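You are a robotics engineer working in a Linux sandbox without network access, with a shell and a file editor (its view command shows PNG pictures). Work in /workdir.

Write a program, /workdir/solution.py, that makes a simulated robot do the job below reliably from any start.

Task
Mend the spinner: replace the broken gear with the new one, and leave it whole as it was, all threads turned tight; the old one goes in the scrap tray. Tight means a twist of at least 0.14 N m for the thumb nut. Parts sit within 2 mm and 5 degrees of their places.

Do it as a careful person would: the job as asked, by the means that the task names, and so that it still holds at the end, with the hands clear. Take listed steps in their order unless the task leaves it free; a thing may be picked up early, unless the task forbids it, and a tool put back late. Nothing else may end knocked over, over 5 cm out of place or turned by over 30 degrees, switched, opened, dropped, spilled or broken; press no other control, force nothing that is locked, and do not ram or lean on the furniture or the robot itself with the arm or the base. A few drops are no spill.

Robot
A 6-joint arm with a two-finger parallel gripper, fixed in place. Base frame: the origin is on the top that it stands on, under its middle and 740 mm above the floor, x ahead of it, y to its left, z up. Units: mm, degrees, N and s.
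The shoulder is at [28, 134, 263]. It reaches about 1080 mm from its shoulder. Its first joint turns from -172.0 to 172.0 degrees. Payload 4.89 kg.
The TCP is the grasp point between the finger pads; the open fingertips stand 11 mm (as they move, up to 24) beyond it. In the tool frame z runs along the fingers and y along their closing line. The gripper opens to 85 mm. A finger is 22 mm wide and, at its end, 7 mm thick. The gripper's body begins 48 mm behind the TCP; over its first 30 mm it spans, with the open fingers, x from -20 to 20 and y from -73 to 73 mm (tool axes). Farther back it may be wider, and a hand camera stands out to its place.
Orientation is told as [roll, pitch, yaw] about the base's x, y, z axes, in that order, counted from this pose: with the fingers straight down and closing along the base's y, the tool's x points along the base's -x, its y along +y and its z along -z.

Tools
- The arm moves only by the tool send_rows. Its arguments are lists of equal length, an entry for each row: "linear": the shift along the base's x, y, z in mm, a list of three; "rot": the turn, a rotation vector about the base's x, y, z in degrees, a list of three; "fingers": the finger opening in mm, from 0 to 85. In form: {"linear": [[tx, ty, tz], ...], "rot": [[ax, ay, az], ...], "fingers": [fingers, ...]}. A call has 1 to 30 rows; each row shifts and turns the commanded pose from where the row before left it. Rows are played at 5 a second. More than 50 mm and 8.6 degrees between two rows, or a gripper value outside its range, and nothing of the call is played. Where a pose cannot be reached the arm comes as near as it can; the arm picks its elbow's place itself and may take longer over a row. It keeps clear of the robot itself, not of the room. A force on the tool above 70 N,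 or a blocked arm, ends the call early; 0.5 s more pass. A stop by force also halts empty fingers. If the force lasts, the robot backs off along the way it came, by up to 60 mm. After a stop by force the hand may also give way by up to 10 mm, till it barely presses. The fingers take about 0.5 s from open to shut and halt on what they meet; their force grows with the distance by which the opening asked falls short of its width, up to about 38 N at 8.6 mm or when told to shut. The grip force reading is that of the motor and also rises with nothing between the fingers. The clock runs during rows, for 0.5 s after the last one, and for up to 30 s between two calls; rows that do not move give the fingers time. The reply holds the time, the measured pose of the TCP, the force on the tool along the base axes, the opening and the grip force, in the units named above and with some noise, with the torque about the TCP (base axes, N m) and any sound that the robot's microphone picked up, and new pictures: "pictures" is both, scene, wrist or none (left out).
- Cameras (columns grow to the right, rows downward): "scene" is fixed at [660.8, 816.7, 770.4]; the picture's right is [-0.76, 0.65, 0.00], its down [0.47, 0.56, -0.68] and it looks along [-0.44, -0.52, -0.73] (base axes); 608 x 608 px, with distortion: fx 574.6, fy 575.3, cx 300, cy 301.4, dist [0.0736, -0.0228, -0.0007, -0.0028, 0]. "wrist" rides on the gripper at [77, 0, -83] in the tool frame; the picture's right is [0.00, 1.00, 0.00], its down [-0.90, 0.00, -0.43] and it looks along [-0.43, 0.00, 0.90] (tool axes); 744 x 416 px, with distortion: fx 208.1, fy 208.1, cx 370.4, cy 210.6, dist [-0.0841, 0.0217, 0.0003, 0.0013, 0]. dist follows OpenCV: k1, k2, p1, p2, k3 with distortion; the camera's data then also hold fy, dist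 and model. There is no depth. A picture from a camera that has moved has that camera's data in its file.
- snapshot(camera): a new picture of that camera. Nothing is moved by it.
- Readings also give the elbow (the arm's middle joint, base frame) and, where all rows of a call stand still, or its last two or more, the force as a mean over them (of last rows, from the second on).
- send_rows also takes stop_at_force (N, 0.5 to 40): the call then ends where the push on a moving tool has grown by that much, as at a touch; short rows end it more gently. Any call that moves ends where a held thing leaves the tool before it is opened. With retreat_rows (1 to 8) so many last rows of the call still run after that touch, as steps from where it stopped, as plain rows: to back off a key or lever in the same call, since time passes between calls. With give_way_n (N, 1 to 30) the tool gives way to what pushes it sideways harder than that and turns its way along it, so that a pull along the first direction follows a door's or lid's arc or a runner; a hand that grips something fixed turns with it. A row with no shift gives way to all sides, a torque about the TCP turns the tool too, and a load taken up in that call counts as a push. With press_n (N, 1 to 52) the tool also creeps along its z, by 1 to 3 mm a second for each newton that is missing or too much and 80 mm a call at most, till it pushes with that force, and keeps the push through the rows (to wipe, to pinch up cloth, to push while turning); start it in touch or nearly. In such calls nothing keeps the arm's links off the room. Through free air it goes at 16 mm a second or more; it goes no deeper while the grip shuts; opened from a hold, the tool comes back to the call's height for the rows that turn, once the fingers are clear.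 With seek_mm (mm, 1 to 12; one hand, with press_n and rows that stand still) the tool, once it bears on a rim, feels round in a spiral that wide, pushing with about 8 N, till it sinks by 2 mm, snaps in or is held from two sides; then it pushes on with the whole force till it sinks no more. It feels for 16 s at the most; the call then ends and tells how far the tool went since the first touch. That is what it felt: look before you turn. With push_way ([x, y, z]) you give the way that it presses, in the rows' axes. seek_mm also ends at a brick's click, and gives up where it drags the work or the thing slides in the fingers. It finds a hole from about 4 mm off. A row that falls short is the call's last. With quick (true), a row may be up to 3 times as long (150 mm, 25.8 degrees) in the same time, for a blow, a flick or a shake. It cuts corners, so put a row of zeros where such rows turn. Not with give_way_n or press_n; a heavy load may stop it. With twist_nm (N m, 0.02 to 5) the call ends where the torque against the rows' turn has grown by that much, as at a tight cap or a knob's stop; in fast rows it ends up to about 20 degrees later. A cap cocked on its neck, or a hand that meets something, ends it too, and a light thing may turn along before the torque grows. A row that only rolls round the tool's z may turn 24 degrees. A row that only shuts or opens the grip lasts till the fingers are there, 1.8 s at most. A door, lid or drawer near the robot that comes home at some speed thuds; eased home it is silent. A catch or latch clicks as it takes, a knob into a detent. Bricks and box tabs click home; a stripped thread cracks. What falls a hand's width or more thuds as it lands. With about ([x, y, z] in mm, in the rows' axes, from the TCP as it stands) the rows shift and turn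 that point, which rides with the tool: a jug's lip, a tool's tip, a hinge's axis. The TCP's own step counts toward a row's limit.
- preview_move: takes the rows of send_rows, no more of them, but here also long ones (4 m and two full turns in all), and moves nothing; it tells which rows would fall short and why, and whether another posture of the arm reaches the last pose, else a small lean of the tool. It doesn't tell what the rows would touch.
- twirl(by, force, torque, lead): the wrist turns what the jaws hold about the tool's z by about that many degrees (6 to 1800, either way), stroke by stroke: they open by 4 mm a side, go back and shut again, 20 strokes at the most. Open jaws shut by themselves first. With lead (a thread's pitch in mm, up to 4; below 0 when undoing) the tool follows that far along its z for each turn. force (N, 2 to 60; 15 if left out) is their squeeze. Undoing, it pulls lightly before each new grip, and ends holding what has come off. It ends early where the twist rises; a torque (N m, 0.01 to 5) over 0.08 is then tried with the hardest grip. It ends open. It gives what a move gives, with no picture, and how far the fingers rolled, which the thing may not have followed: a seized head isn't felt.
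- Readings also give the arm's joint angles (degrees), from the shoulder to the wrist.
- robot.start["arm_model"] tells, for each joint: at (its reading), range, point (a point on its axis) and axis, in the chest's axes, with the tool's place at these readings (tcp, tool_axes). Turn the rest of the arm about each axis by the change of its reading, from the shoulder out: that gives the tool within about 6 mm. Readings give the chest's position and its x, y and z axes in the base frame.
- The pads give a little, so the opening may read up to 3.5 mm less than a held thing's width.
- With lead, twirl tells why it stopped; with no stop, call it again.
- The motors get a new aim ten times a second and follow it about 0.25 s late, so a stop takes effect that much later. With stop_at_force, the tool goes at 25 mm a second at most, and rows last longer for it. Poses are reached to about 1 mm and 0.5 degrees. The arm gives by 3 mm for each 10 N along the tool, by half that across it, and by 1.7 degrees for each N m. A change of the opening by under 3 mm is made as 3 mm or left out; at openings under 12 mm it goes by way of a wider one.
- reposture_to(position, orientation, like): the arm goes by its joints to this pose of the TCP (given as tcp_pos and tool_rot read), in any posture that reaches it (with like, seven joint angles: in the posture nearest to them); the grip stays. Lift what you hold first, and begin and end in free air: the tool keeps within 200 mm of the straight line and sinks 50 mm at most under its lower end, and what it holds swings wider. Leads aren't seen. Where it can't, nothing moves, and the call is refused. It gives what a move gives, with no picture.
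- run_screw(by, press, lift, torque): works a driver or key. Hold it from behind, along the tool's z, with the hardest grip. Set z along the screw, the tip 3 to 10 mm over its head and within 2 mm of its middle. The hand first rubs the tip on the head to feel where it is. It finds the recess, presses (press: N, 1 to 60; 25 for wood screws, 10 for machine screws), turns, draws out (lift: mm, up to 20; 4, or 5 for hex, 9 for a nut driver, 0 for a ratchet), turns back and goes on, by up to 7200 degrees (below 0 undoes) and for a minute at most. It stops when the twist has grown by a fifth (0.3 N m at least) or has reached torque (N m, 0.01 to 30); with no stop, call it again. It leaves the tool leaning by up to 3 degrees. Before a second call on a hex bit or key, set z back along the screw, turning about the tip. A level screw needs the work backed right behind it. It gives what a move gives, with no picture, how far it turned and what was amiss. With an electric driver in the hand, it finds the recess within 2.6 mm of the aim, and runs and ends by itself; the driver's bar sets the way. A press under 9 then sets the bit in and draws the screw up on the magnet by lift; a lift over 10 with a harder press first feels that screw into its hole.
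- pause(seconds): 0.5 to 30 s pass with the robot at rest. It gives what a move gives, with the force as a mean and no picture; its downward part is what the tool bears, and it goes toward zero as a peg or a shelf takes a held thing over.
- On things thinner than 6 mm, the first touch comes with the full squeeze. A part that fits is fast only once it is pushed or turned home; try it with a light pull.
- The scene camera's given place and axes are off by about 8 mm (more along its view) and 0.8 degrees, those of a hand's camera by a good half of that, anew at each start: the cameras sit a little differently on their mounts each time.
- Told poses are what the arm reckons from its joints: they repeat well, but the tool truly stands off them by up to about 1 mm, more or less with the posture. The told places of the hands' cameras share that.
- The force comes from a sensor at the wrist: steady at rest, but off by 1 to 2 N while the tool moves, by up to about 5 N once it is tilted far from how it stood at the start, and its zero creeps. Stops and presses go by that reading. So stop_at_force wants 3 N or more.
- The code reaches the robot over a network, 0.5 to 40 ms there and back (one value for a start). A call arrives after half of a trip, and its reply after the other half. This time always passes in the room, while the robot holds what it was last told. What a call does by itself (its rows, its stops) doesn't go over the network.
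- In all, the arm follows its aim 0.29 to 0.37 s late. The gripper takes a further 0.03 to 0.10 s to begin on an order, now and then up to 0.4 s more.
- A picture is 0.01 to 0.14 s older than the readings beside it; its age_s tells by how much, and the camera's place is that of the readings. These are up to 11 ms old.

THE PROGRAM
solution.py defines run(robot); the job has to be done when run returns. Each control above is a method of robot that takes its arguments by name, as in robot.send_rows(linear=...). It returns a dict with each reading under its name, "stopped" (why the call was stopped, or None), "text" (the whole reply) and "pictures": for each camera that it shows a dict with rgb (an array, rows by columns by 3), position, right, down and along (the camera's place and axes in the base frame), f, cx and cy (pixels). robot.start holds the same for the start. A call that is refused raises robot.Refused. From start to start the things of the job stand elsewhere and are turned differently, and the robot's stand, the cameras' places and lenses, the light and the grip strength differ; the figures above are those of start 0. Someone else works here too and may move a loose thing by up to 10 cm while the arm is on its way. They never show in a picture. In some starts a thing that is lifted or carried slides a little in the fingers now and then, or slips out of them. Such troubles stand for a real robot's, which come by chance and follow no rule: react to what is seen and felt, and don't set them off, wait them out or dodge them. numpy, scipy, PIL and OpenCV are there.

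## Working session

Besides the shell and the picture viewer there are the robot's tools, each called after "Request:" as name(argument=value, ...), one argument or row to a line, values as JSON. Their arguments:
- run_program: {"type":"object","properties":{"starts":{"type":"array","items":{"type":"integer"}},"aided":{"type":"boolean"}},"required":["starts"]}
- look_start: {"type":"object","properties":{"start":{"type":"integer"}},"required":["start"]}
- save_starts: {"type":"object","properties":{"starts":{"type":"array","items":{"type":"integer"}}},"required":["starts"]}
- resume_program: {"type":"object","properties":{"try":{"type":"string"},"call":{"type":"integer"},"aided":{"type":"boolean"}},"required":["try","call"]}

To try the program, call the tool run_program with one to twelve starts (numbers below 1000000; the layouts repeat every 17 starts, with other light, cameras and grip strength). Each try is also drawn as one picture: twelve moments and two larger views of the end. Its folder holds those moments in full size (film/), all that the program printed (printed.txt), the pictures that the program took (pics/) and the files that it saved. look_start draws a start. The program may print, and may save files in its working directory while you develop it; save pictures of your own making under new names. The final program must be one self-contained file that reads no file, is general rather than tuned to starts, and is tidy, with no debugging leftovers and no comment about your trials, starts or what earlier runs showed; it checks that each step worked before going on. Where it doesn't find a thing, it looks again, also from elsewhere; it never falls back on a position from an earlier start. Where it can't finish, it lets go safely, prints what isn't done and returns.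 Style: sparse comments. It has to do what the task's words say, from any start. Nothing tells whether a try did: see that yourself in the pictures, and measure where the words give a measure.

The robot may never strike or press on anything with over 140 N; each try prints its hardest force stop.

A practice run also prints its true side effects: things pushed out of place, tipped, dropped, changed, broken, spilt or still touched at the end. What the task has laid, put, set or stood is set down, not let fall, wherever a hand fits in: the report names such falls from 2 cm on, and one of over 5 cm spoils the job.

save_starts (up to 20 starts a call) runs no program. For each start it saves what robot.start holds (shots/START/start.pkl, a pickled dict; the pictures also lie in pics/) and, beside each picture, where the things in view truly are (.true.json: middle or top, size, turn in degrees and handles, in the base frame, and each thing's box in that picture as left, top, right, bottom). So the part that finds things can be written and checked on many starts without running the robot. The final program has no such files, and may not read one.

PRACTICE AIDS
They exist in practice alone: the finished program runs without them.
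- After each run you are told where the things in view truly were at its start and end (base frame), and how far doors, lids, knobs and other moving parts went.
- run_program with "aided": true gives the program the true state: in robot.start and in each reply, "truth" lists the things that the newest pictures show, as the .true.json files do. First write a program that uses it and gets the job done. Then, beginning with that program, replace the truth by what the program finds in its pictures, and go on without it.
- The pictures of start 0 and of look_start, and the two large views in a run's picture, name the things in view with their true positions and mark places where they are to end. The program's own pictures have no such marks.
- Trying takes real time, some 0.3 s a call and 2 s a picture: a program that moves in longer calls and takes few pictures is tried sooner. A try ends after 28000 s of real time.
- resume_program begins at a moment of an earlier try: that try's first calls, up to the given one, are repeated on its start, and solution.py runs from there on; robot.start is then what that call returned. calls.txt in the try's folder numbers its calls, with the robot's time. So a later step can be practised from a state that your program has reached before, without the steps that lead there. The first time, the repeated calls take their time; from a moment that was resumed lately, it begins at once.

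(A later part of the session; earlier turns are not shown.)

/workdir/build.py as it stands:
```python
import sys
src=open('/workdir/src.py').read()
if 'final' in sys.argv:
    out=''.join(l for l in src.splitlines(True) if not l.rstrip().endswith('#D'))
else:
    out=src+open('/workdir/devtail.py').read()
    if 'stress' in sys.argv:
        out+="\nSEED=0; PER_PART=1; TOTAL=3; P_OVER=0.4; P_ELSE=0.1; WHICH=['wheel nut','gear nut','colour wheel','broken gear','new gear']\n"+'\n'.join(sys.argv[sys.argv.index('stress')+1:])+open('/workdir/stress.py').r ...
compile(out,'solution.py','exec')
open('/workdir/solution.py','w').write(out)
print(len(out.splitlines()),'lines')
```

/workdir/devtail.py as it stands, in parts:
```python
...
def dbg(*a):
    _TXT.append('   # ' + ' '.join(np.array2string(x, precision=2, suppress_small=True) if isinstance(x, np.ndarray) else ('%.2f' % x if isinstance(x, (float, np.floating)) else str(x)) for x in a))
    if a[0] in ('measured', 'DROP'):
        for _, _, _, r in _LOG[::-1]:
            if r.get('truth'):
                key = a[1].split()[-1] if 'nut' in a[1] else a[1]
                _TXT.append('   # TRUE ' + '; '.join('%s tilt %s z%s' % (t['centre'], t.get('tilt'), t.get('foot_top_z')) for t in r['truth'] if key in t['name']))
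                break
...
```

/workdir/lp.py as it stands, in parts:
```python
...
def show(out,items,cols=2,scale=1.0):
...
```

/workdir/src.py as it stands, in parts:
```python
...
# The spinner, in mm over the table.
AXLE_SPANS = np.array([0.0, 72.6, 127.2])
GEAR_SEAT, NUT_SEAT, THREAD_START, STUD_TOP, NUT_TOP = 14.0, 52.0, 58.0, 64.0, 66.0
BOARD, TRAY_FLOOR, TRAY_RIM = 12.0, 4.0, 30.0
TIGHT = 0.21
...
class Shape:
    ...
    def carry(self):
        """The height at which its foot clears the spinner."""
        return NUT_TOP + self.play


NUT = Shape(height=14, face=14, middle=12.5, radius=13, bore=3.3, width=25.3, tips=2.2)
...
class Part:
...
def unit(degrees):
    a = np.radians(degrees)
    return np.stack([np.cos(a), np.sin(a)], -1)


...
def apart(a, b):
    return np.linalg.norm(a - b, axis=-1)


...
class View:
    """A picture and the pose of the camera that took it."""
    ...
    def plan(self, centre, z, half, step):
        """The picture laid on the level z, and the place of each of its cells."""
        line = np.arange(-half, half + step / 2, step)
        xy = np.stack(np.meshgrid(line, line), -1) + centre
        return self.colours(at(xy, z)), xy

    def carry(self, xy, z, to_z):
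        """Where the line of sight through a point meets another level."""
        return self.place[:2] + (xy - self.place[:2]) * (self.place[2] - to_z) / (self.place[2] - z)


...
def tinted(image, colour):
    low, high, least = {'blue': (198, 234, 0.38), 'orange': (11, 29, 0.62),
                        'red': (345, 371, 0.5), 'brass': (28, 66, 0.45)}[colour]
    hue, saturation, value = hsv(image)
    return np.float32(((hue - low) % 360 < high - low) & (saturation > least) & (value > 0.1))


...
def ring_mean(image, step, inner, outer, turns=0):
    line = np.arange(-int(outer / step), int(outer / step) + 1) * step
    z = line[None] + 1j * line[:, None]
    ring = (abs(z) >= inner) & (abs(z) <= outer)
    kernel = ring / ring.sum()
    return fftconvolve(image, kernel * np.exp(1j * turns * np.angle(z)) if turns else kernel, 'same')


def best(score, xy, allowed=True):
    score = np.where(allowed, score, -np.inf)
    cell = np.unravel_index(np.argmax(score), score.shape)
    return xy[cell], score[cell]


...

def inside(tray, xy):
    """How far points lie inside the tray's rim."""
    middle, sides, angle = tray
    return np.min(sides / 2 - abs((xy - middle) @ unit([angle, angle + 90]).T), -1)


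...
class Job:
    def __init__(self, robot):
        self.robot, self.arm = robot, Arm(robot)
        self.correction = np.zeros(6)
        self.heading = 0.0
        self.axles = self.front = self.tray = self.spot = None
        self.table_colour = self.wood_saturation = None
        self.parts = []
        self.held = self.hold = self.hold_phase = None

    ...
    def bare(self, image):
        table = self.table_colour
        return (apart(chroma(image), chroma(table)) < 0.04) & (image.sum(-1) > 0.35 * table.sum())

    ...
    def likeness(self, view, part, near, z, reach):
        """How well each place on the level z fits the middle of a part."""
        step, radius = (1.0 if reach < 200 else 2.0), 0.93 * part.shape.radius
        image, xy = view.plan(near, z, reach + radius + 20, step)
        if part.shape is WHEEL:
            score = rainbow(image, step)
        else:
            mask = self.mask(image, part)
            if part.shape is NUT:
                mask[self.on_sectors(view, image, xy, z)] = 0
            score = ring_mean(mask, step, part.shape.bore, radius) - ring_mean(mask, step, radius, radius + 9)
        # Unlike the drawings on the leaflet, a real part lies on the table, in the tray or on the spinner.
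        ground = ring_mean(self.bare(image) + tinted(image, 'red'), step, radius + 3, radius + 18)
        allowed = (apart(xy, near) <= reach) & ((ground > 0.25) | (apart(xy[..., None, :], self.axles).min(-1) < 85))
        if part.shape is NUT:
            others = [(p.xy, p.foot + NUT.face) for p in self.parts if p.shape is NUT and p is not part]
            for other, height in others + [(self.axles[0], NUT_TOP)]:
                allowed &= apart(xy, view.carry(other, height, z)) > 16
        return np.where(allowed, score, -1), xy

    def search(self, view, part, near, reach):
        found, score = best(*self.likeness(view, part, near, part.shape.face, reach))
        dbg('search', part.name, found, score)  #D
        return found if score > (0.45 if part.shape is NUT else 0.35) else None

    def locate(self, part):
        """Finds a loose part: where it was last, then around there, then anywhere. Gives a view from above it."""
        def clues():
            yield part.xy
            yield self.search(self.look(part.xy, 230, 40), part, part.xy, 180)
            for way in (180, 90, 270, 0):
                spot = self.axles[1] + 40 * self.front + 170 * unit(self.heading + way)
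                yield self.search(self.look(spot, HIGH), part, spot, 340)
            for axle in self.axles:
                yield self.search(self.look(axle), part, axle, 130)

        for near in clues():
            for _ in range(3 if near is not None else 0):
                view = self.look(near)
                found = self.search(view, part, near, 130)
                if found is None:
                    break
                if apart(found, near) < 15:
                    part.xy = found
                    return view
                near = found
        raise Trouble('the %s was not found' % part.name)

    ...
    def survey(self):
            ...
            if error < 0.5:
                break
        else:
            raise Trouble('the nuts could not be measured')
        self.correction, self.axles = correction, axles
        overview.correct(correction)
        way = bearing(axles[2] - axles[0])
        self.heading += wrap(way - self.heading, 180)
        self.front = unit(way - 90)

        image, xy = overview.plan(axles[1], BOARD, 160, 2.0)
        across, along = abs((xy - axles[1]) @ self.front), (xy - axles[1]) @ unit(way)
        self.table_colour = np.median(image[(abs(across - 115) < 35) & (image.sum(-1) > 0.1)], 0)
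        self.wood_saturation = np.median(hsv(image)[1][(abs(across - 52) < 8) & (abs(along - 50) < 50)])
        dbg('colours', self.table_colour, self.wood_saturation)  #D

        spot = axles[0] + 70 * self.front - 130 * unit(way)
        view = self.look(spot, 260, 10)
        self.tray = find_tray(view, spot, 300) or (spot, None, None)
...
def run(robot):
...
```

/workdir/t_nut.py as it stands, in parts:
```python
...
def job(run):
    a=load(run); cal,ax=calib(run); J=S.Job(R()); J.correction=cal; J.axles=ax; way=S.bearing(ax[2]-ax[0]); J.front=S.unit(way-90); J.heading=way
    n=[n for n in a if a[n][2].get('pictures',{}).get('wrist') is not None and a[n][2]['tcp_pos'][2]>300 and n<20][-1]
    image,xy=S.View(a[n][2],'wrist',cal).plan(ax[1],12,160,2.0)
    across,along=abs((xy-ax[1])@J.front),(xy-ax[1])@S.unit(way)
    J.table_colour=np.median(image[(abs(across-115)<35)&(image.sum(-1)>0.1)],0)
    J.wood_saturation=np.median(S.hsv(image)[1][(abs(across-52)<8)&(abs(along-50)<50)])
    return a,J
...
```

View /workdir/pics/fp.png

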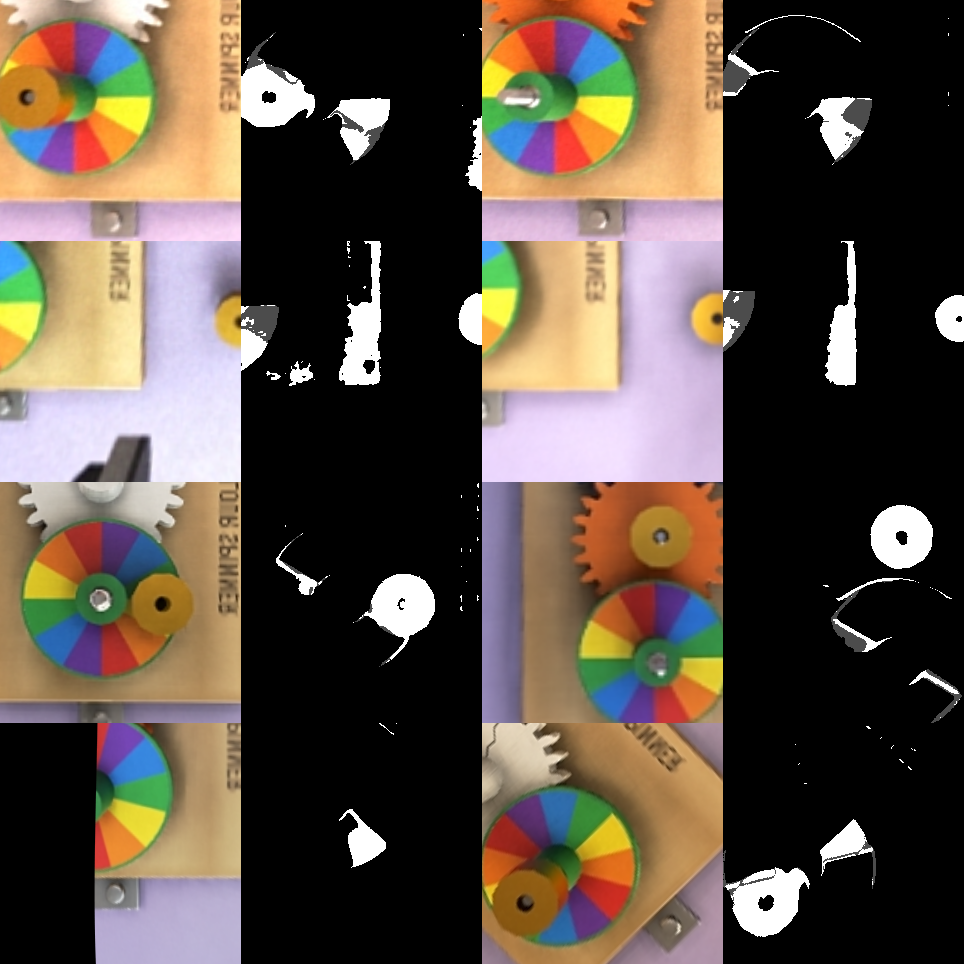

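```bash
cd /workdir && python3 - <<'E'
s=open('src.py').read()
old=s[s.index("        ground = ring_mean(self.bare(image)"):s.index("    def locate(self, part):")]
new='''        ground = ring_mean(self.bare(image) + tinted(image, 'red'), step, radius + 3, radius + 18)
        on_spinner = apart(xy[..., None, :], self.axles).min(-1) < 85
        allowed = (apart(xy, near) <= reach) & ((ground > 0.25) | on_spinner)
        if part.shape is NUT:
            score -= 0.1 + 0.2 * (ground < 0.4)
            others = [(p.xy, p.foot + NUT.face) for p in self.parts if p.shape is NUT and p is not part]
            for other, height in others + [(self.axles[0], NUT_TOP)]:
                allowed &= apart(xy, view.carry(other, height, z)) > 16
        return np.where(allowed, score, -1), xy

    def search(self, view, part, near, reach):
        """Where a part would stand on the table to look as it does, or None."""
        face, fits = part.shape.face, []
        for z in (face, face + 20, face + 40) if part.astray else (face,):
            xy, score = best(*self.likeness(view, part, near, z, reach))
            fits.append((score, *view.carry(xy, z, face)))
        score, *found = max(fits)
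        dbg('search', part.name, np.array(found), score)  #D
        return np.array(found) if score > 0.35 else None

'''
s=s.replace(old,new)
open('src.py','w').write(s)
E
python3 build.py; cat > t_nut2.py <<'E'
from t_nut import *
def one(run):
    a,J=job(run); nut=S.Part('n',S.NUT,'brass',J.axles[1]); TP=[];FP=[]
    for n in a:
        r=a[n][2]
        if r.get('pictures',{}).get('wrist') is None or r['tcp_pos'][2]<120 or n>450 or r['gripper_width']<35 or not any('wheel' in t['name'] and S.apart(np.array(t['centre'][:2]),J.axles[2])<3 for t in r['truth']): continue
        v=S.View(r,'wrist',J.correction); near=v.place[:2]+20*S.unit(r['tool_rot'][2]); reach=130 if r['tcp_pos'][2]<150 else 180 if r['tcp_pos'][2]<300 else 340
        tp={};fps=[]
        for z in (14,34,54):
            sc,xy=J.likeness(v,nut,near,z,reach); fp=sc.copy()
            for k,t in enumerate(r['truth']):
                if t['name']=='thumb nut':
                    c=np.array(t['centre']); p=v.carry(c[:2],c[2]+5,z); d=S.apart(xy,p); fp[d<22]=-1
                    if S.apart(c[:2],J.axles[0])>5 and S.apart(v.carry(c[:2],c[2]+5,14),near)<(45 if reach<200 else 200): tp[k]=max(tp.get(k,-1),sc[d<8].max())
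            p,s=S.best(fp,xy); fps.append((s,n,z,tuple(np.round([(p-J.axles[1])@S.unit(J.heading),(p-J.axles[1])@J.front]).tolist())))
        TP+=[(s,n,r['truth'][k]['centre'][2],r['tcp_pos'][2]) for k,s in tp.items()]; FP.append(max(fps))
    return '%s TP min %s FP max %s'%(run[4:],[(round(float(x),2),n,z,round(h)) for x,n,z,h in sorted(TP)[:3]],[(round(float(x),2),n,z,p) for x,n,z,p in sorted(FP)[-2:]])
if __name__=='__main__':
    from multiprocessing import Pool
    for l in Pool(6).map(one,sorted(r[5:] for r in glob.glob(sys.argv[1]))): print(l)
E
python3 t_nut2.py 'runs/01[23]_*' 2>&1 | cut -c1-200
```

```text
1218 lines
start0 TP min [(0.5, 3, 59.0, 340), (0.57, 6, 59.0, 125), (0.59, 3, 59.0, 340)] FP max [(0.14, 257, 34, (-99.0, 1.0)), (0.17, 71, 14, (-93.0, -13.0))]
start1 TP min [(0.44, 3, 59.0, 340), (0.56, 6, 59.0, 125), (0.59, 3, 59.0, 340)] FP max [(0.11, 124, 34, (-101.0, 0.0)), (0.12, 126, 14, (-103.0, -11.0))]
start11 TP min [(0.51, 3, 59.0, 340), (0.57, 6, 59.0, 125), (0.59, 11, 59.0, 125)] FP max [(0.08, 70, 14, (-109.0, -10.0)), (0.16, 126, 14, (-99.0, -11.0))]
start12 TP min [(0.51, 3, 59.0, 340), (0.59, 11, 59.0, 126), (0.59, 6, 59.0, 126)] FP max [(0.09, 70, 14, (-109.0, -10.0)), (0.17, 126, 14, (-98.0, -12.0))]
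start15 TP min [(0.47, 3, 59.0, 340), (0.59, 3, 59.0, 340), (0.59, 6, 59.0, 125)] FP max [(0.3, 261, 14, (67.0, 6.0)), (0.33, 14, 34, (66.0, 20.0))]
start16 TP min [(0.42, 3, 59.0, 339), (0.57, 11, 59.0, 125), (0.58, 6, 59.0, 126)] FP max [(0.07, 125, 54, (-100.0, 15.0)), (0.17, 127, 14, (-100.0, -12.0))]
start2 TP min [(0.41, 3, 59.0, 340), (0.52, 3, 59.0, 340), (0.55, 6, 59.0, 125)] FP max [(0.13, 126, 14, (-99.0, -12.0)), (0.18, 14, 14, (59.0, 11.0))]
start3 TP min [(0.46, 3, 59.0, 340), (0.59, 11, 59.0, 125), (0.59, 6, 59.0, 125)] FP max [(0.14, 206, 34, (-102.0, 1.0)), (0.19, 127, 14, (-100.0, -13.0))]
start5 TP min [(0.05, 11, 59.0, 125), (0.43, 3, 59.0, 340), (0.45, 6, 59.0, 126)] FP max [(0.1, 126, 14, (-103.0, -11.0)), (0.44, 265, 14, (92.0, 68.0))]
start6 TP min [(0.44, 3, 59.0, 340), (0.6, 6, 59.0, 125), (0.61, 11, 59.0, 125)] FP max [(0.16, 126, 14, (-100.0, -12.0)), (0.18, 211, 14, (-99.0, -11.0))]
start7 TP min [(0.48, 3, 59.0, 340), (0.56, 6, 59.0, 124), (0.59, 11, 59.0, 125)] FP max [(0.22, 260, 14, (70.0, 5.0)), (0.52, 70, 14, (91.0, 65.0))]
start9 TP min [(0.47, 3, 59.0, 340), (0.57, 6, 59.0, 126), (0.58, 11, 59.0, 125)] FP max [(0.13, 14, 14, (63.0, 11.0)), (0.15, 126, 14, (-101.0, -12.0))]
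start10 TP min [(0.48, 3, 59.0, 340), (0.58, 3, 59.0, 340), (0.6, 6, 59.0, 125)] FP max [(0.11, 124, 34, (-99.0, 1.0)), (0.12, 126, 14, (-102.0, -11.0))]
start13 TP min [(0.4, 3, 59.0, 340), (0.58, 11, 59.0, 125), (0.58, 6, 59.0, 126)] FP max [(0.1, 223, 34, (-100.0, 3.0)), (0.18, 127, 14, (-98.0, -11.0))]
start14 TP min [(0.39, 3, 59.0, 340), (0.58, 6, 59.0, 125), (0.59, 11, 59.0, 125)] FP max [(0.16, 126, 14, (-102.0, -11.0)), (0.22, 292, 14, (88.0, 6.0))]
start17 TP min [(0.47, 3, 59.0, 340), (0.54, 3, 59.0, 340), (0.57, 6, 59.0, 125)] FP max [(0.09, 70, 14, (-103.0, -11.0)), (0.14, 224, 14, (-95.0, -12.0))]
start18 TP min [(0.51, 3, 59.0, 340), (0.59, 6, 59.0, 125), (0.6, 11, 59.0, 125)] FP max [(0.17, 126, 14, (-100.0, -12.0)), (0.2, 14, 14, (62.0, 11.0))]
start19 TP min [(0.47, 3, 59.0, 340), (0.52, 368, 59.0, 339), (0.55, 344, 59.0, 340)] FP max [(0.11, 125, 34, (-101.0, 3.0)), (0.18, 127, 14, (-101.0, -12.0))]
start20 TP min [(0.45, 3, 59.0, 341), (0.57, 6, 59.0, 126), (0.58, 11, 59.0, 125)] FP max [(0.16, 126, 14, (-97.0, -12.0)), (0.19, 257, 34, (47.0, 17.0))]
start22 TP min [(0.49, 3, 59.0, 340), (0.58, 6, 59.0, 125), (0.59, 11, 59.0, 125)] FP max [(0.15, 142, 54, (41.0, -19.0)), (0.18, 233, 14, (-100.0, -12.0))]
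start23 TP min [(0.38, 3, 59.0, 340), (0.58, 3, 59.0, 340), (0.59, 6, 59.0, 125)] FP max [(0.14, 127, 14, (-99.0, -13.0)), (0.15, 14, 14, (60.0, 11.0))]
start4 TP min [(0.49, 3, 59.0, 340), (0.6, 11, 59.0, 125), (0.6, 3, 59.0, 340)] FP max [(0.11, 70, 14, (-110.0, -9.0)), (0.17, 126, 14, (-99.0, -12.0))]
start8 TP min [(0.39, 3, 59.0, 340), (0.57, 6, 59.0, 125), (0.59, 11, 59.0, 125)] FP max [(0.1, 124, 34, (-102.0, 1.0)), (0.11, 126, 14, (-99.0, -10.0))]
start9 TP min [(0.51, 3, 59.0, 340), (0.58, 11, 59.0, 125), (0.58, 6, 59.0, 125)] FP max [(0.11, 14, 14, (64.0, 11.0)), (0.15, 126, 14, (-98.0, -12.0))]
```

```bash
cd /workdir && python3 - <<'E'
s=open('src.py').read()
old=s[s.index("        on_spinner = apart(xy[..., None"):s.index("            others = [(p.xy, p.foot + NUT.face)")]
new='''        on_board = inside(self.board, view.carry(xy, z, BOARD)) > 0
        allowed = (apart(xy, near) <= reach) & ((ground > 0.25) | on_board | (inside(self.board, xy) > 0))
        if part.shape is NUT:
            score -= 0.1 + 0.2 * on_board
'''
s=s.replace(old,new)
s=s.replace("self.axles = self.front = self.tray = self.spot = None","self.axles = self.front = self.board = self.tray = self.spot = None")
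s=s.replace("""        self.front = unit(way - 90)
""","""        self.front = unit(way - 90)
        self.board = axles[1] - 15 * unit(way) + 5 * self.front, BOARD_SIDES, way
""")
s=s.replace("""AXLE_SPANS = np.array([0.0, 72.6, 127.2])
""","""AXLE_SPANS = np.array([0.0, 72.6, 127.2])
BOARD_SIDES = np.array([250.0, 140.0])
""")
s=s.replace('''def inside(tray, xy):
    """How far points lie inside the tray's rim."""
    middle, sides, angle = tray''','''def inside(rectangle, xy):
    """How far points lie inside a turned rectangle."""
    middle, sides, angle = rectangle''')
open('src.py','w').write(s)
t=open('t_nut.py').read()
t=t.replace("J.heading=way","J.heading=way; J.board=(ax[1]-15*S.unit(way)+5*J.front,S.BOARD_SIDES,way)")
open('t_nut.py','w').write(t)
E
python3 build.py; cat > t_b.py <<'E'
from t_nut import *
items=[]
for run in ['012_start0','012_start7','012_start9','013_start14']:
    a,J=job(run); n=[n for n in a if a[n][2].get('pictures',{}).get('wrist') is not None and a[n][2]['tcp_pos'][2]>300 and n<20][-1]
    v=S.View(a[n][2],'wrist',J.correction); im,c=v.plan(J.axles[1],12,170,1.0)
    im[abs(S.inside(J.board,c))<0.7]=(0,0,0); items.append(im)
show('pics/fp.png',items,4,0.9)
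E
python3 t_b.py;python3 t_nut2.py 'runs/01[23]_*' 2>&1 | sed 's/TP min.*FP/FP/' | sort -k4 | tail -4
```

```text
1220 lines
start20 FP max [(0.16, 126, 14, (-97.0, -12.0)), (0.19, 257, 34, (47.0, 17.0))]
start18 FP max [(0.17, 126, 14, (-100.0, -12.0)), (0.2, 14, 14, (62.0, 11.0))]
start7 FP max [(0.22, 260, 14, (70.0, 5.0)), (0.32, 70, 14, (91.0, 65.0))]
start15 FP max [(0.3, 261, 14, (67.0, 6.0)), (0.33, 14, 34, (66.0, 20.0))]
```

View /workdir/pics/fp.png

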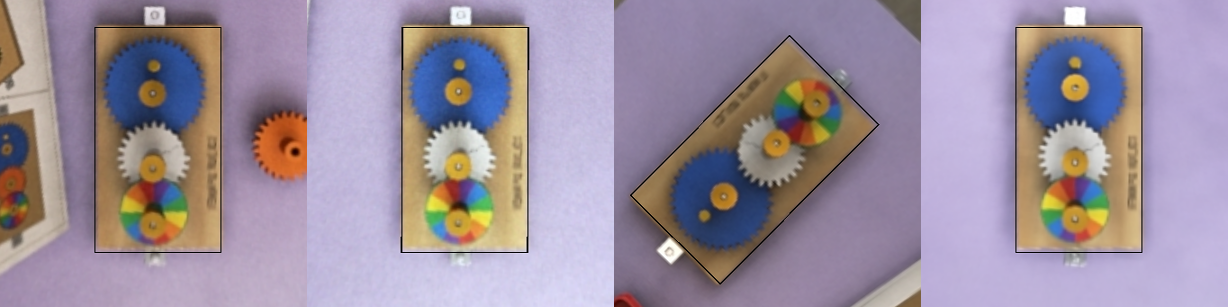

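```bash
cd /workdir
python3 build.py
```

```text
1220 lines
```

Request:
run_program(
  starts=[0,9,1,3,10,14,19,4,6,12,15,16],
  aided=true,
)

```text
start 0: the program ran to its end; ended at 889 s after 435 calls; force stops 0; side effects: none; picture: runs/017_start0/film.png
truly, at the start (base frame, mm): crank gear middle [130.0, 475.0, 33.0], turned 90.0 degrees; new gear middle [277.0, 539.0, 19.0], turned -7.0 degrees; colour wheel middle [130.0, 603.0, 33.0], turned 90.0 degrees; thumb nut middle [130.0, 475.0, 59.0], turned 90.0 degrees; thumb nut middle [130.0, 548.0, 59.0], turned 90.0 degrees; thumb nut middle [130.0, 603.0, 59.0], turned 90.0 degrees; broken gear middle [130.0, 548.0, 33.0], turned 90.0 degrees; scrap tray top [299.0, 256.0, 4.0], turned -174.0 degrees; scrap tray middle [299.0, 256.0, 15.0], turned -174.0 degrees
truly, at the end (base frame, mm): crank gear middle [130.0, 475.0, 33.0], turned 90.0 degrees; new gear middle [130.0, 548.0, 33.0], turned -3.0 degrees; colour wheel middle [130.0, 602.0, 33.0], turned 94.0 degrees; thumb nut middle [130.0, 475.0, 59.0], turned 90.0 degrees; thumb nut middle [130.0, 548.0, 59.0], turned 15.0 degrees; thumb nut middle [130.0, 603.0, 59.0], turned -74.0 degrees; broken gear middle [299.0, 256.0, 23.0], turned 90.0 degrees; scrap tray top [299.0, 256.0, 4.0], turned -174.0 degrees; leaflet middle [-86.0, 438.0, 133.0], turned 84.0 degrees; scrap tray middle [299.0, 256.0, 15.0], turned -174.0 degrees
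The spinner is mended.

start 9: the program ran to its end; ended at 737 s after 374 calls; force stops 0; side effects: none; picture: runs/017_start9/film.png
truly, at the start (base frame, mm): crank gear middle [315.0, -428.0, 33.0], turned -45.0 degrees; new gear middle [64.0, -337.0, 19.0], turned 104.0 degrees; colour wheel middle [405.0, -518.0, 33.0], turned -45.0 degrees; thumb nut middle [315.0, -428.0, 59.0], turned -45.0 degrees; thumb nut middle [366.0, -479.0, 59.0], turned -45.0 degrees; thumb nut middle [405.0, -518.0, 59.0], turned -45.0 degrees; broken gear middle [366.0, -479.0, 33.0], turned -45.0 degrees; scrap tray top [198.0, -240.0, 4.0], turned -41.0 degrees; leaflet middle [446.0, -179.0, 133.0], turned -34.0 degrees; scrap tray middle [198.0, -240.0, 15.0], turned -41.0 degrees
truly, at the end (base frame, mm): crank gear middle [315.0, -428.0, 33.0], turned -45.0 degrees; new gear middle [366.0, -479.0, 33.0], turned 105.0 degrees; colour wheel middle [405.0, -518.0, 33.0], turned -45.0 degrees; thumb nut middle [315.0, -428.0, 59.0], turned -45.0 degrees; thumb nut middle [366.0, -479.0, 59.0], turned -97.0 degrees; thumb nut middle [405.0, -518.0, 59.0], turned -103.0 degrees; broken gear middle [197.0, -242.0, 23.0], turned -45.0 degrees; scrap tray top [198.0, -240.0, 4.0], turned -41.0 degrees; leaflet middle [446.0, -179.0, 133.0], turned -34.0 degrees; scrap tray middle [198.0, -240.0, 15.0], turned -41.0 degrees
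The spinner is mended.

start 1: the program ran to its end; ended at 702 s after 348 calls; force stops 0; side effects: none; picture: runs/017_start1/film.png
truly, at the start (base frame, mm): crank gear middle [428.0, 386.0, 33.0], turned 45.0 degrees; new gear middle [452.0, 214.0, 19.0], turned -66.0 degrees; colour wheel middle [518.0, 476.0, 33.0], turned 45.0 degrees; thumb nut middle [428.0, 386.0, 59.0], turned 45.0 degrees; thumb nut middle [479.0, 437.0, 59.0], turned 45.0 degrees; thumb nut middle [518.0, 476.0, 59.0], turned 45.0 degrees; broken gear middle [479.0, 437.0, 33.0], turned 45.0 degrees; scrap tray top [240.0, 269.0, 4.0], turned 49.0 degrees; leaflet middle [132.0, 445.0, 133.0], turned 42.0 degrees
truly, at the end (base frame, mm): crank gear middle [428.0, 385.0, 33.0], turned 45.0 degrees; new gear middle [479.0, 437.0, 33.0], turned -44.0 degrees; colour wheel middle [518.0, 476.0, 33.0], turned 45.0 degrees; thumb nut middle [428.0, 386.0, 59.0], turned 45.0 degrees; thumb nut middle [479.0, 437.0, 59.0], turned -29.0 degrees; thumb nut middle [518.0, 476.0, 59.0], turned -25.0 degrees; broken gear middle [240.0, 268.0, 23.0], turned 45.0 degrees; scrap tray top [240.0, 269.0, 4.0], turned 49.0 degrees; scrap tray middle [240.0, 269.0, 15.0], turned 49.0 degrees; leaflet middle [132.0, 445.0, 133.0], turned 42.0 degrees
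The spinner is mended.

start 3: the program ran to its end; ended at 699 s after 332 calls; force stops 0; side effects: none; picture: runs/017_start3/film.png
truly, at the start (base frame, mm): crank gear middle [180.0, 575.0, 33.0], turned 90.0 degrees; new gear middle [267.0, 421.0, 19.0], turned -50.0 degrees; colour wheel middle [180.0, 703.0, 33.0], turned 90.0 degrees; thumb nut middle [180.0, 575.0, 59.0], turned 90.0 degrees; thumb nut middle [180.0, 648.0, 59.0], turned 90.0 degrees; thumb nut middle [180.0, 703.0, 59.0], turned 90.0 degrees; broken gear middle [180.0, 648.0, 33.0], turned 90.0 degrees; scrap tray top [130.0, 360.0, 4.0], turned 94.0 degrees; leaflet middle [-84.0, 413.0, 133.0], turned 84.0 degrees; scrap tray middle [130.0, 360.0, 15.0], turned 94.0 degrees
truly, at the end (base frame, mm): crank gear middle [180.0, 575.0, 33.0], turned 90.0 degrees; new gear middle [180.0, 648.0, 33.0], turned -29.0 degrees; colour wheel middle [180.0, 703.0, 33.0], turned 90.0 degrees; thumb nut middle [180.0, 575.0, 59.0], turned 90.0 degrees; thumb nut middle [180.0, 648.0, 59.0], turned 38.0 degrees; thumb nut middle [180.0, 703.0, 59.0], turned 32.0 degrees; broken gear middle [130.0, 360.0, 23.0], turned 90.0 degrees; scrap tray top [130.0, 360.0, 4.0], turned 94.0 degrees; scrap tray middle [130.0, 360.0, 15.0], turned 94.0 degrees; leaflet middle [-84.0, 413.0, 133.0], turned 84.0 degrees
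The spinner is mended.

start 10: the program ran to its end; ended at 663 s after 308 calls; force stops 0; side effects: none; picture: runs/017_start10/film.png
truly, at the start (base frame, mm): crank gear middle [492.0, -322.0, 33.0], turned -45.0 degrees; new gear middle [276.0, -248.0, 19.0], turned -60.0 degrees; colour wheel middle [582.0, -412.0, 33.0], turned -45.0 degrees; thumb nut middle [492.0, -322.0, 59.0], turned -45.0 degrees; thumb nut middle [543.0, -373.0, 59.0], turned -45.0 degrees; thumb nut middle [582.0, -412.0, 59.0], turned -45.0 degrees; broken gear middle [543.0, -373.0, 33.0], turned -45.0 degrees; scrap tray top [375.0, -134.0, 4.0], turned -41.0 degrees; leaflet middle [591.0, -40.0, 133.0], turned -57.0 degrees; scrap tray middle [375.0, -134.0, 15.0], turned -41.0 degrees
truly, at the end (base frame, mm): crank gear middle [492.0, -322.0, 33.0], turned -45.0 degrees; new gear middle [543.0, -373.0, 33.0], turned -45.0 degrees; colour wheel middle [582.0, -412.0, 33.0], turned -45.0 degrees; thumb nut middle [492.0, -322.0, 59.0], turned -45.0 degrees; thumb nut middle [543.0, -373.0, 59.0], turned -118.0 degrees; thumb nut middle [582.0, -412.0, 59.0], turned -119.0 degrees; broken gear middle [375.0, -134.0, 23.0], turned -45.0 degrees; scrap tray top [375.0, -134.0, 4.0], turned -41.0 degrees; leaflet middle [591.0, -40.0, 133.0], turned -57.0 degrees; scrap tray middle [375.0, -134.0, 15.0], turned -41.0 degrees
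The spinner is mended.

start 14: the program ran to its end; ended at 680 s after 318 calls; force stops 0; side effects: none; picture: runs/017_start14/film.png
truly, at the start (base frame, mm): crank gear middle [80.0, 575.0, 33.0], turned 90.0 degrees; new gear middle [163.0, 374.0, 19.0], turned -70.0 degrees; colour wheel middle [80.0, 703.0, 33.0], turned 90.0 degrees; thumb nut middle [80.0, 575.0, 59.0], turned 90.0 degrees; thumb nut middle [80.0, 648.0, 59.0], turned 90.0 degrees; thumb nut middle [80.0, 703.0, 59.0], turned 90.0 degrees; broken gear middle [80.0, 648.0, 33.0], turned 90.0 degrees; scrap tray top [30.0, 360.0, 4.0], turned 94.0 degrees; leaflet middle [-211.0, 441.0, 133.0], turned 104.0 degrees; scrap tray middle [30.0, 360.0, 15.0], turned 94.0 degrees
truly, at the end (base frame, mm): crank gear middle [80.0, 575.0, 33.0], turned 90.0 degrees; new gear middle [80.0, 648.0, 33.0], turned -61.0 degrees; colour wheel middle [80.0, 703.0, 33.0], turned 90.0 degrees; thumb nut middle [80.0, 575.0, 59.0], turned 90.0 degrees; thumb nut middle [80.0, 648.0, 59.0], turned 14.0 degrees; thumb nut middle [80.0, 703.0, 59.0], turned 17.0 degrees; broken gear middle [30.0, 360.0, 23.0], turned 87.0 degrees; scrap tray top [30.0, 360.0, 4.0], turned 94.0 degrees; scrap tray middle [30.0, 360.0, 15.0], turned 94.0 degrees; leaflet middle [-211.0, 441.0, 133.0], turned 104.0 degrees
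The spinner is mended.

start 19: the program ran to its end; ended at 718 s after 330 calls; force stops 0; side effects: none; picture: runs/017_start19/film.png
truly, at the start (base frame, mm): crank gear middle [130.0, 575.0, 33.0], turned 90.0 degrees; new gear middle [255.0, 363.0, 19.0], turned -115.0 degrees; colour wheel middle [130.0, 703.0, 33.0], turned 90.0 degrees; thumb nut middle [130.0, 575.0, 59.0], turned 90.0 degrees; thumb nut middle [130.0, 648.0, 59.0], turned 90.0 degrees; thumb nut middle [130.0, 703.0, 59.0], turned 90.0 degrees; broken gear middle [130.0, 648.0, 33.0], turned 90.0 degrees; scrap tray top [80.0, 360.0, 4.0], turned 94.0 degrees; leaflet middle [-177.0, 503.0, 133.0], turned 80.0 degrees; scrap tray middle [80.0, 360.0, 15.0], turned 94.0 degrees
truly, at the end (base frame, mm): crank gear middle [130.0, 575.0, 33.0], turned 90.0 degrees; new gear middle [130.0, 648.0, 33.0], turned -120.0 degrees; colour wheel middle [130.0, 703.0, 33.0], turned 90.0 degrees; thumb nut middle [130.0, 575.0, 59.0], turned 90.0 degrees; thumb nut middle [130.0, 648.0, 59.0], turned 14.0 degrees; thumb nut middle [130.0, 703.0, 59.0], turned -42.0 degrees; broken gear middle [80.0, 360.0, 23.0], turned 86.0 degrees; scrap tray top [80.0, 360.0, 4.0], turned 94.0 degrees; leaflet middle [-177.0, 503.0, 133.0], turned 80.0 degrees; scrap tray middle [80.0, 360.0, 15.0], turned 94.0 degrees
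The spinner is mended.

start 4: the program ran to its end; ended at 698 s after 322 calls; force stops 0; side effects: none; picture: runs/017_start4/film.png
truly, at the start (base frame, mm): crank gear middle [80.0, 575.0, 33.0], turned 90.0 degrees; new gear middle [214.0, 440.0, 19.0], turned -89.0 degrees; colour wheel middle [80.0, 703.0, 33.0], turned 90.0 degrees; thumb nut middle [80.0, 575.0, 59.0], turned 90.0 degrees; thumb nut middle [80.0, 648.0, 59.0], turned 90.0 degrees; thumb nut middle [80.0, 703.0, 59.0], turned 90.0 degrees; broken gear middle [80.0, 648.0, 33.0], turned 90.0 degrees; scrap tray top [30.0, 360.0, 4.0], turned 94.0 degrees; leaflet middle [-223.0, 554.0, 133.0], turned 97.0 degrees
truly, at the end (base frame, mm): crank gear middle [80.0, 575.0, 33.0], turned 90.0 degrees; new gear middle [80.0, 648.0, 33.0], turned -90.0 degrees; colour wheel middle [80.0, 703.0, 33.0], turned 90.0 degrees; thumb nut middle [80.0, 575.0, 59.0], turned 90.0 degrees; thumb nut middle [80.0, 648.0, 59.0], turned 17.0 degrees; thumb nut middle [80.0, 703.0, 59.0], turned 19.0 degrees; broken gear middle [29.0, 360.0, 23.0], turned 90.0 degrees; scrap tray top [30.0, 360.0, 4.0], turned 94.0 degrees; leaflet middle [-223.0, 554.0, 133.0], turned 97.0 degrees; scrap tray middle [30.0, 360.0, 15.0], turned 94.0 degrees
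The spinner is mended.

start 6: the program ran to its end; ended at 687 s after 338 calls; force stops 0; side effects: none; picture: runs/017_start6/film.png
truly, at the start (base frame, mm): crank gear middle [130.0, 575.0, 33.0], turned 90.0 degrees; new gear middle [227.0, 435.0, 19.0], turned -116.0 degrees; colour wheel middle [130.0, 703.0, 33.0], turned 90.0 degrees; thumb nut middle [130.0, 575.0, 59.0], turned 90.0 degrees; thumb nut middle [130.0, 648.0, 59.0], turned 90.0 degrees; thumb nut middle [130.0, 703.0, 59.0], turned 90.0 degrees; broken gear middle [130.0, 648.0, 33.0], turned 90.0 degrees; scrap tray top [80.0, 360.0, 4.0], turned 94.0 degrees; leaflet middle [-167.0, 416.0, 133.0], turned 82.0 degrees; scrap tray middle [80.0, 360.0, 15.0], turned 94.0 degrees
truly, at the end (base frame, mm): crank gear middle [130.0, 575.0, 33.0], turned 90.0 degrees; new gear middle [130.0, 648.0, 33.0], turned -120.0 degrees; colour wheel middle [130.0, 703.0, 33.0], turned 91.0 degrees; thumb nut middle [130.0, 575.0, 59.0], turned 90.0 degrees; thumb nut middle [130.0, 648.0, 59.0], turned 31.0 degrees; thumb nut middle [130.0, 703.0, 59.0], turned 16.0 degrees; broken gear middle [80.0, 360.0, 23.0], turned 91.0 degrees; scrap tray top [80.0, 360.0, 4.0], turned 94.0 degrees; scrap tray middle [80.0, 360.0, 15.0], turned 94.0 degrees; leaflet middle [-167.0, 416.0, 133.0], turned 82.0 degrees
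The spinner is mended.

start 12: the program ran to its end; ended at 676 s after 321 calls; force stops 0; side effects: none; picture: runs/017_start12/film.png
truly, at the start (base frame, mm): crank gear middle [80.0, 575.0, 33.0], turned 90.0 degrees; new gear middle [216.0, 419.0, 19.0], turned 0.0 degrees; colour wheel middle [80.0, 703.0, 33.0], turned 90.0 degrees; thumb nut middle [80.0, 575.0, 59.0], turned 90.0 degrees; thumb nut middle [80.0, 648.0, 59.0], turned 90.0 degrees; thumb nut middle [80.0, 703.0, 59.0], turned 90.0 degrees; broken gear middle [80.0, 648.0, 33.0], turned 90.0 degrees; scrap tray top [30.0, 360.0, 4.0], turned 94.0 degrees; scrap tray middle [30.0, 360.0, 15.0], turned 94.0 degrees
truly, at the end (base frame, mm): crank gear middle [80.0, 575.0, 33.0], turned 90.0 degrees; new gear middle [80.0, 648.0, 33.0], turned 0.0 degrees; colour wheel middle [80.0, 703.0, 33.0], turned 90.0 degrees; thumb nut middle [80.0, 575.0, 59.0], turned 90.0 degrees; thumb nut middle [80.0, 648.0, 59.0], turned 19.0 degrees; thumb nut middle [80.0, 703.0, 59.0], turned 17.0 degrees; broken gear middle [30.0, 359.0, 23.0], turned 90.0 degrees; scrap tray top [30.0, 360.0, 4.0], turned 94.0 degrees; leaflet middle [-204.0, 437.0, 133.0], turned 99.0 degrees; scrap tray middle [30.0, 360.0, 15.0], turned 94.0 degrees
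The spinner is mended.

start 15: the program ran to its end; ended at 649 s after 318 calls; force stops 0; side effects: none; picture: runs/017_start15/film.png
truly, at the start (base frame, mm): crank gear middle [30.0, 575.0, 33.0], turned 90.0 degrees; new gear middle [194.0, 330.0, 19.0], turned 118.0 degrees; colour wheel middle [30.0, 703.0, 33.0], turned 90.0 degrees; thumb nut middle [30.0, 575.0, 59.0], turned 90.0 degrees; thumb nut middle [30.0, 648.0, 59.0], turned 90.0 degrees; thumb nut middle [30.0, 703.0, 59.0], turned 90.0 degrees; broken gear middle [30.0, 648.0, 33.0], turned 90.0 degrees; scrap tray top [31.0, 402.0, 4.0], turned -70.0 degrees; scrap tray middle [31.0, 402.0, 15.0], turned -70.0 degrees; leaflet middle [-252.0, 505.0, 133.0], turned 82.0 degrees
truly, at the end (base frame, mm): crank gear middle [30.0, 575.0, 33.0], turned 90.0 degrees; new gear middle [30.0, 648.0, 33.0], turned 120.0 degrees; colour wheel middle [30.0, 703.0, 33.0], turned 90.0 degrees; thumb nut middle [30.0, 575.0, 59.0], turned 90.0 degrees; thumb nut middle [30.0, 648.0, 59.0], turned 19.0 degrees; thumb nut middle [30.0, 703.0, 59.0], turned 16.0 degrees; broken gear middle [31.0, 403.0, 23.0], turned 90.0 degrees; scrap tray top [31.0, 402.0, 4.0], turned -70.0 degrees; leaflet middle [-252.0, 505.0, 133.0], turned 82.0 degrees; scrap tray middle [31.0, 402.0, 15.0], turned -70.0 degrees
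The spinner is mended.

start 16: the program ran to its end; ended at 679 s after 320 calls; force stops 0; side effects: none; picture: runs/017_start16/film.png
truly, at the start (base frame, mm): crank gear middle [130.0, 575.0, 33.0], turned 90.0 degrees; new gear middle [241.0, 387.0, 19.0], turned -79.0 degrees; colour wheel middle [130.0, 703.0, 33.0], turned 90.0 degrees; thumb nut middle [130.0, 575.0, 59.0], turned 90.0 degrees; thumb nut middle [130.0, 648.0, 59.0], turned 90.0 degrees; thumb nut middle [130.0, 703.0, 59.0], turned 90.0 degrees; broken gear middle [130.0, 648.0, 33.0], turned 90.0 degrees; scrap tray top [80.0, 360.0, 4.0], turned 94.0 degrees; scrap tray middle [80.0, 360.0, 15.0], turned 94.0 degrees; leaflet middle [-129.0, 592.0, 133.0], turned 99.0 degrees
truly, at the end (base frame, mm): crank gear middle [130.0, 575.0, 33.0], turned 90.0 degrees; new gear middle [130.0, 648.0, 33.0], turned -59.0 degrees; colour wheel middle [130.0, 703.0, 33.0], turned 90.0 degrees; thumb nut middle [130.0, 575.0, 59.0], turned 90.0 degrees; thumb nut middle [130.0, 648.0, 59.0], turned 19.0 degrees; thumb nut middle [130.0, 703.0, 59.0], turned 17.0 degrees; broken gear middle [80.0, 360.0, 23.0], turned 90.0 degrees; scrap tray top [80.0, 360.0, 4.0], turned 94.0 degrees; leaflet middle [-129.0, 592.0, 133.0], turned 99.0 degrees; scrap tray middle [80.0, 360.0, 15.0], turned 94.0 degrees
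The spinner is mended.
```

```bash
cd /workdir && cp src.py src_v4.py; for d in runs/017_*; do echo "== $d"; grep -E "# (TROUBLE|TRUE|measured|tight|side)" $d/trace.txt | cut -c1-190; done
```

```text
== runs/017_start0
   # tight 2144.60 [0.22 0.15 0.19 0.16 0.23 0.22 0.2 ]
   # TROUBLE a part slipped out
   # measured wheel nut [ 78.65 622.22] foot 8.50 tilt 0.00 0.00 score 1.63
   # TRUE [130.0, 475.0, 59.0] tilt 0 z[52.0, 66.0]; [130.0, 548.0, 59.0] tilt 0 z[52.0, 66.0]; [78.0, 622.0, 19.0] tilt 180 z[12.0, 26.0]
   # measured wheel nut [ 17.61 688.26] foot -6.50 tilt 0.00 0.00 score 2.53
   # TRUE [130.0, 475.0, 59.0] tilt 0 z[52.0, 66.0]; [130.0, 548.0, 59.0] tilt 0 z[52.0, 66.0]; [18.0, 688.0, 7.0] tilt 180 z[0.0, 14.0]
   # TROUBLE the wheel nut is upside down
   # measured wheel nut [269.49 508.63] foot -2.50 tilt 180.00 0.00 score 2.50
   # TRUE [130.0, 475.0, 59.0] tilt 0 z[52.0, 66.0]; [130.0, 548.0, 59.0] tilt 0 z[52.0, 66.0]; [270.0, 508.0, 7.0] tilt 180 z[0.0, 14.0]
   # side [13.25 36.94] 24.47
   # measured wheel nut [270.24 484.38] foot -5.00 tilt 90.00 -89.35 score 1.24
   # TRUE [130.0, 475.0, 59.0] tilt 0 z[52.0, 66.0]; [130.0, 548.0, 59.0] tilt 0 z[52.0, 66.0]; [270.0, 485.0, 13.0] tilt 90 z[-2.0, 28.0]
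   # measured wheel nut [270.68 459.26] foot -2.00 tilt 0.00 -89.35 score 2.56
   # TRUE [130.0, 475.0, 59.0] tilt 0 z[52.0, 66.0]; [130.0, 548.0, 59.0] tilt 0 z[52.0, 66.0]; [270.0, 459.0, 7.0] tilt 0 z[0.0, 14.0]
   # tight 2149.60 [0.07 0.06 0.09 0.19 0.24 0.19 0.21]
== runs/017_start1
   # TROUBLE the gear nut could not be gripped
   # measured gear nut [432.88 581.72] foot -3.50 tilt 0.00 0.00 score 2.49
   # TRUE [428.0, 386.0, 59.0] tilt 0 z[52.0, 66.0]; [432.0, 582.0, 7.0] tilt 0 z[0.0, 14.0]; [330.0, 438.0, 7.0] tilt 0 z[0.0, 14.0]
   # tight 2150.40 [0.24 0.19 0.16 0.19 0.11 0.12 0.06 0.03 0.07 0.11 0.2  0.24 0.26]
   # tight 2145.00 [0.2  0.18 0.11 0.13 0.1  0.07 0.11 0.18 0.25 0.24]
== runs/017_start10
   # tight 2144.90 [0.24 0.25 0.26]
   # tight 2147.80 [0.25 0.25 0.23]
== runs/017_start12
   # tight 2147.00 [0.19 0.15 0.12 0.1  0.07 0.1  0.18 0.24 0.23]
   # tight 2146.70 [0.18 0.14 0.12 0.1  0.09 0.06 0.11 0.19 0.23 0.21 0.2 ]
== runs/017_start14
   # tight 2149.90 [0.22 0.21 0.22]
   # tight 2147.70 [0.1  0.11 0.08 0.04 0.1  0.18 0.19 0.15 0.21 0.22 0.22]
== runs/017_start15
   # TROUBLE the gear nut could not be gripped
   # measured gear nut [-89.09 738.85] foot -2.00 tilt 0.00 0.00 score 2.53
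   # TRUE [30.0, 575.0, 59.0] tilt 0 z[52.0, 66.0]; [-90.0, 739.0, 7.0] tilt 0 z[0.0, 14.0]; [-82.0, 579.0, 7.0] tilt 0 z[0.0, 14.0]
   # tight 2145.70 [0.23 0.23 0.21]
   # tight 2149.00 [0.24 0.25 0.21]
== runs/017_start16
   # tight 2149.30 [0.15 0.08 0.12 0.19 0.24 0.22]
   # tight 2152.30 [0.12 0.13 0.15 0.17 0.19 0.22 0.19 0.19 0.24 0.2  0.24]
== runs/017_start19
   # tight 2147.00 [0.17 0.14 0.07 0.14 0.18 0.24 0.18 0.2  0.25 0.26]
   # TROUBLE the wheel nut could not be gripped
   # measured wheel nut [-26.27 621.  ] foot -2.00 tilt 0.00 0.00 score 2.54
   # TRUE [130.0, 575.0, 59.0] tilt 0 z[52.0, 66.0]; [130.0, 648.0, 59.0] tilt 0 z[52.0, 66.0]; [-26.0, 620.0, 7.0] tilt 0 z[0.0, 14.0]
   # tight 2147.60 [0.16 0.14 0.09 0.07 0.12 0.21 0.26 0.22]
== runs/017_start3
   # tight 2149.00 [0.04 0.08 0.17 0.18 0.17 0.17 0.19 0.17 0.2  0.2  0.26]
   # tight 2153.30 [0.16 0.19 0.19 0.21 0.21 0.19 0.17 0.12 0.14 0.1  0.06 0.1  0.19 0.22
== runs/017_start4
   # tight 2149.60 [0.21 0.19 0.16 0.14 0.12 0.05 0.13 0.17 0.21 0.24 0.25]
   # tight 2143.80 [0.13 0.14 0.16 0.19 0.18 0.2  0.2  0.2  0.23 0.23]
== runs/017_start6
   # tight 2146.60 [0.15 0.17 0.19 0.19 0.21 0.22 0.24]
   # TROUBLE the wheel nut slid in the fingers
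   # tight 2147.70 [0.16 0.09 0.11 0.14 0.19 0.23 0.21 0.21]
== runs/017_start9
   # measured new gear [ 288.1  -588.45] foot 2.00 tilt 1.08 -42.54 score 2.65
   # TRUE [288.0, -589.0, 19.0] tilt 0 z[0.0, 38.0]
   # tight 2148.10 [0.16 0.19 0.2  0.17 0.2  0.22 0.19 0.24]
   # tight 2147.40 [0.11 0.11 0.09 0.04 0.18 0.18 0.19 0.21 0.2  0.21 0.21 0.2  0.22 0.18
```

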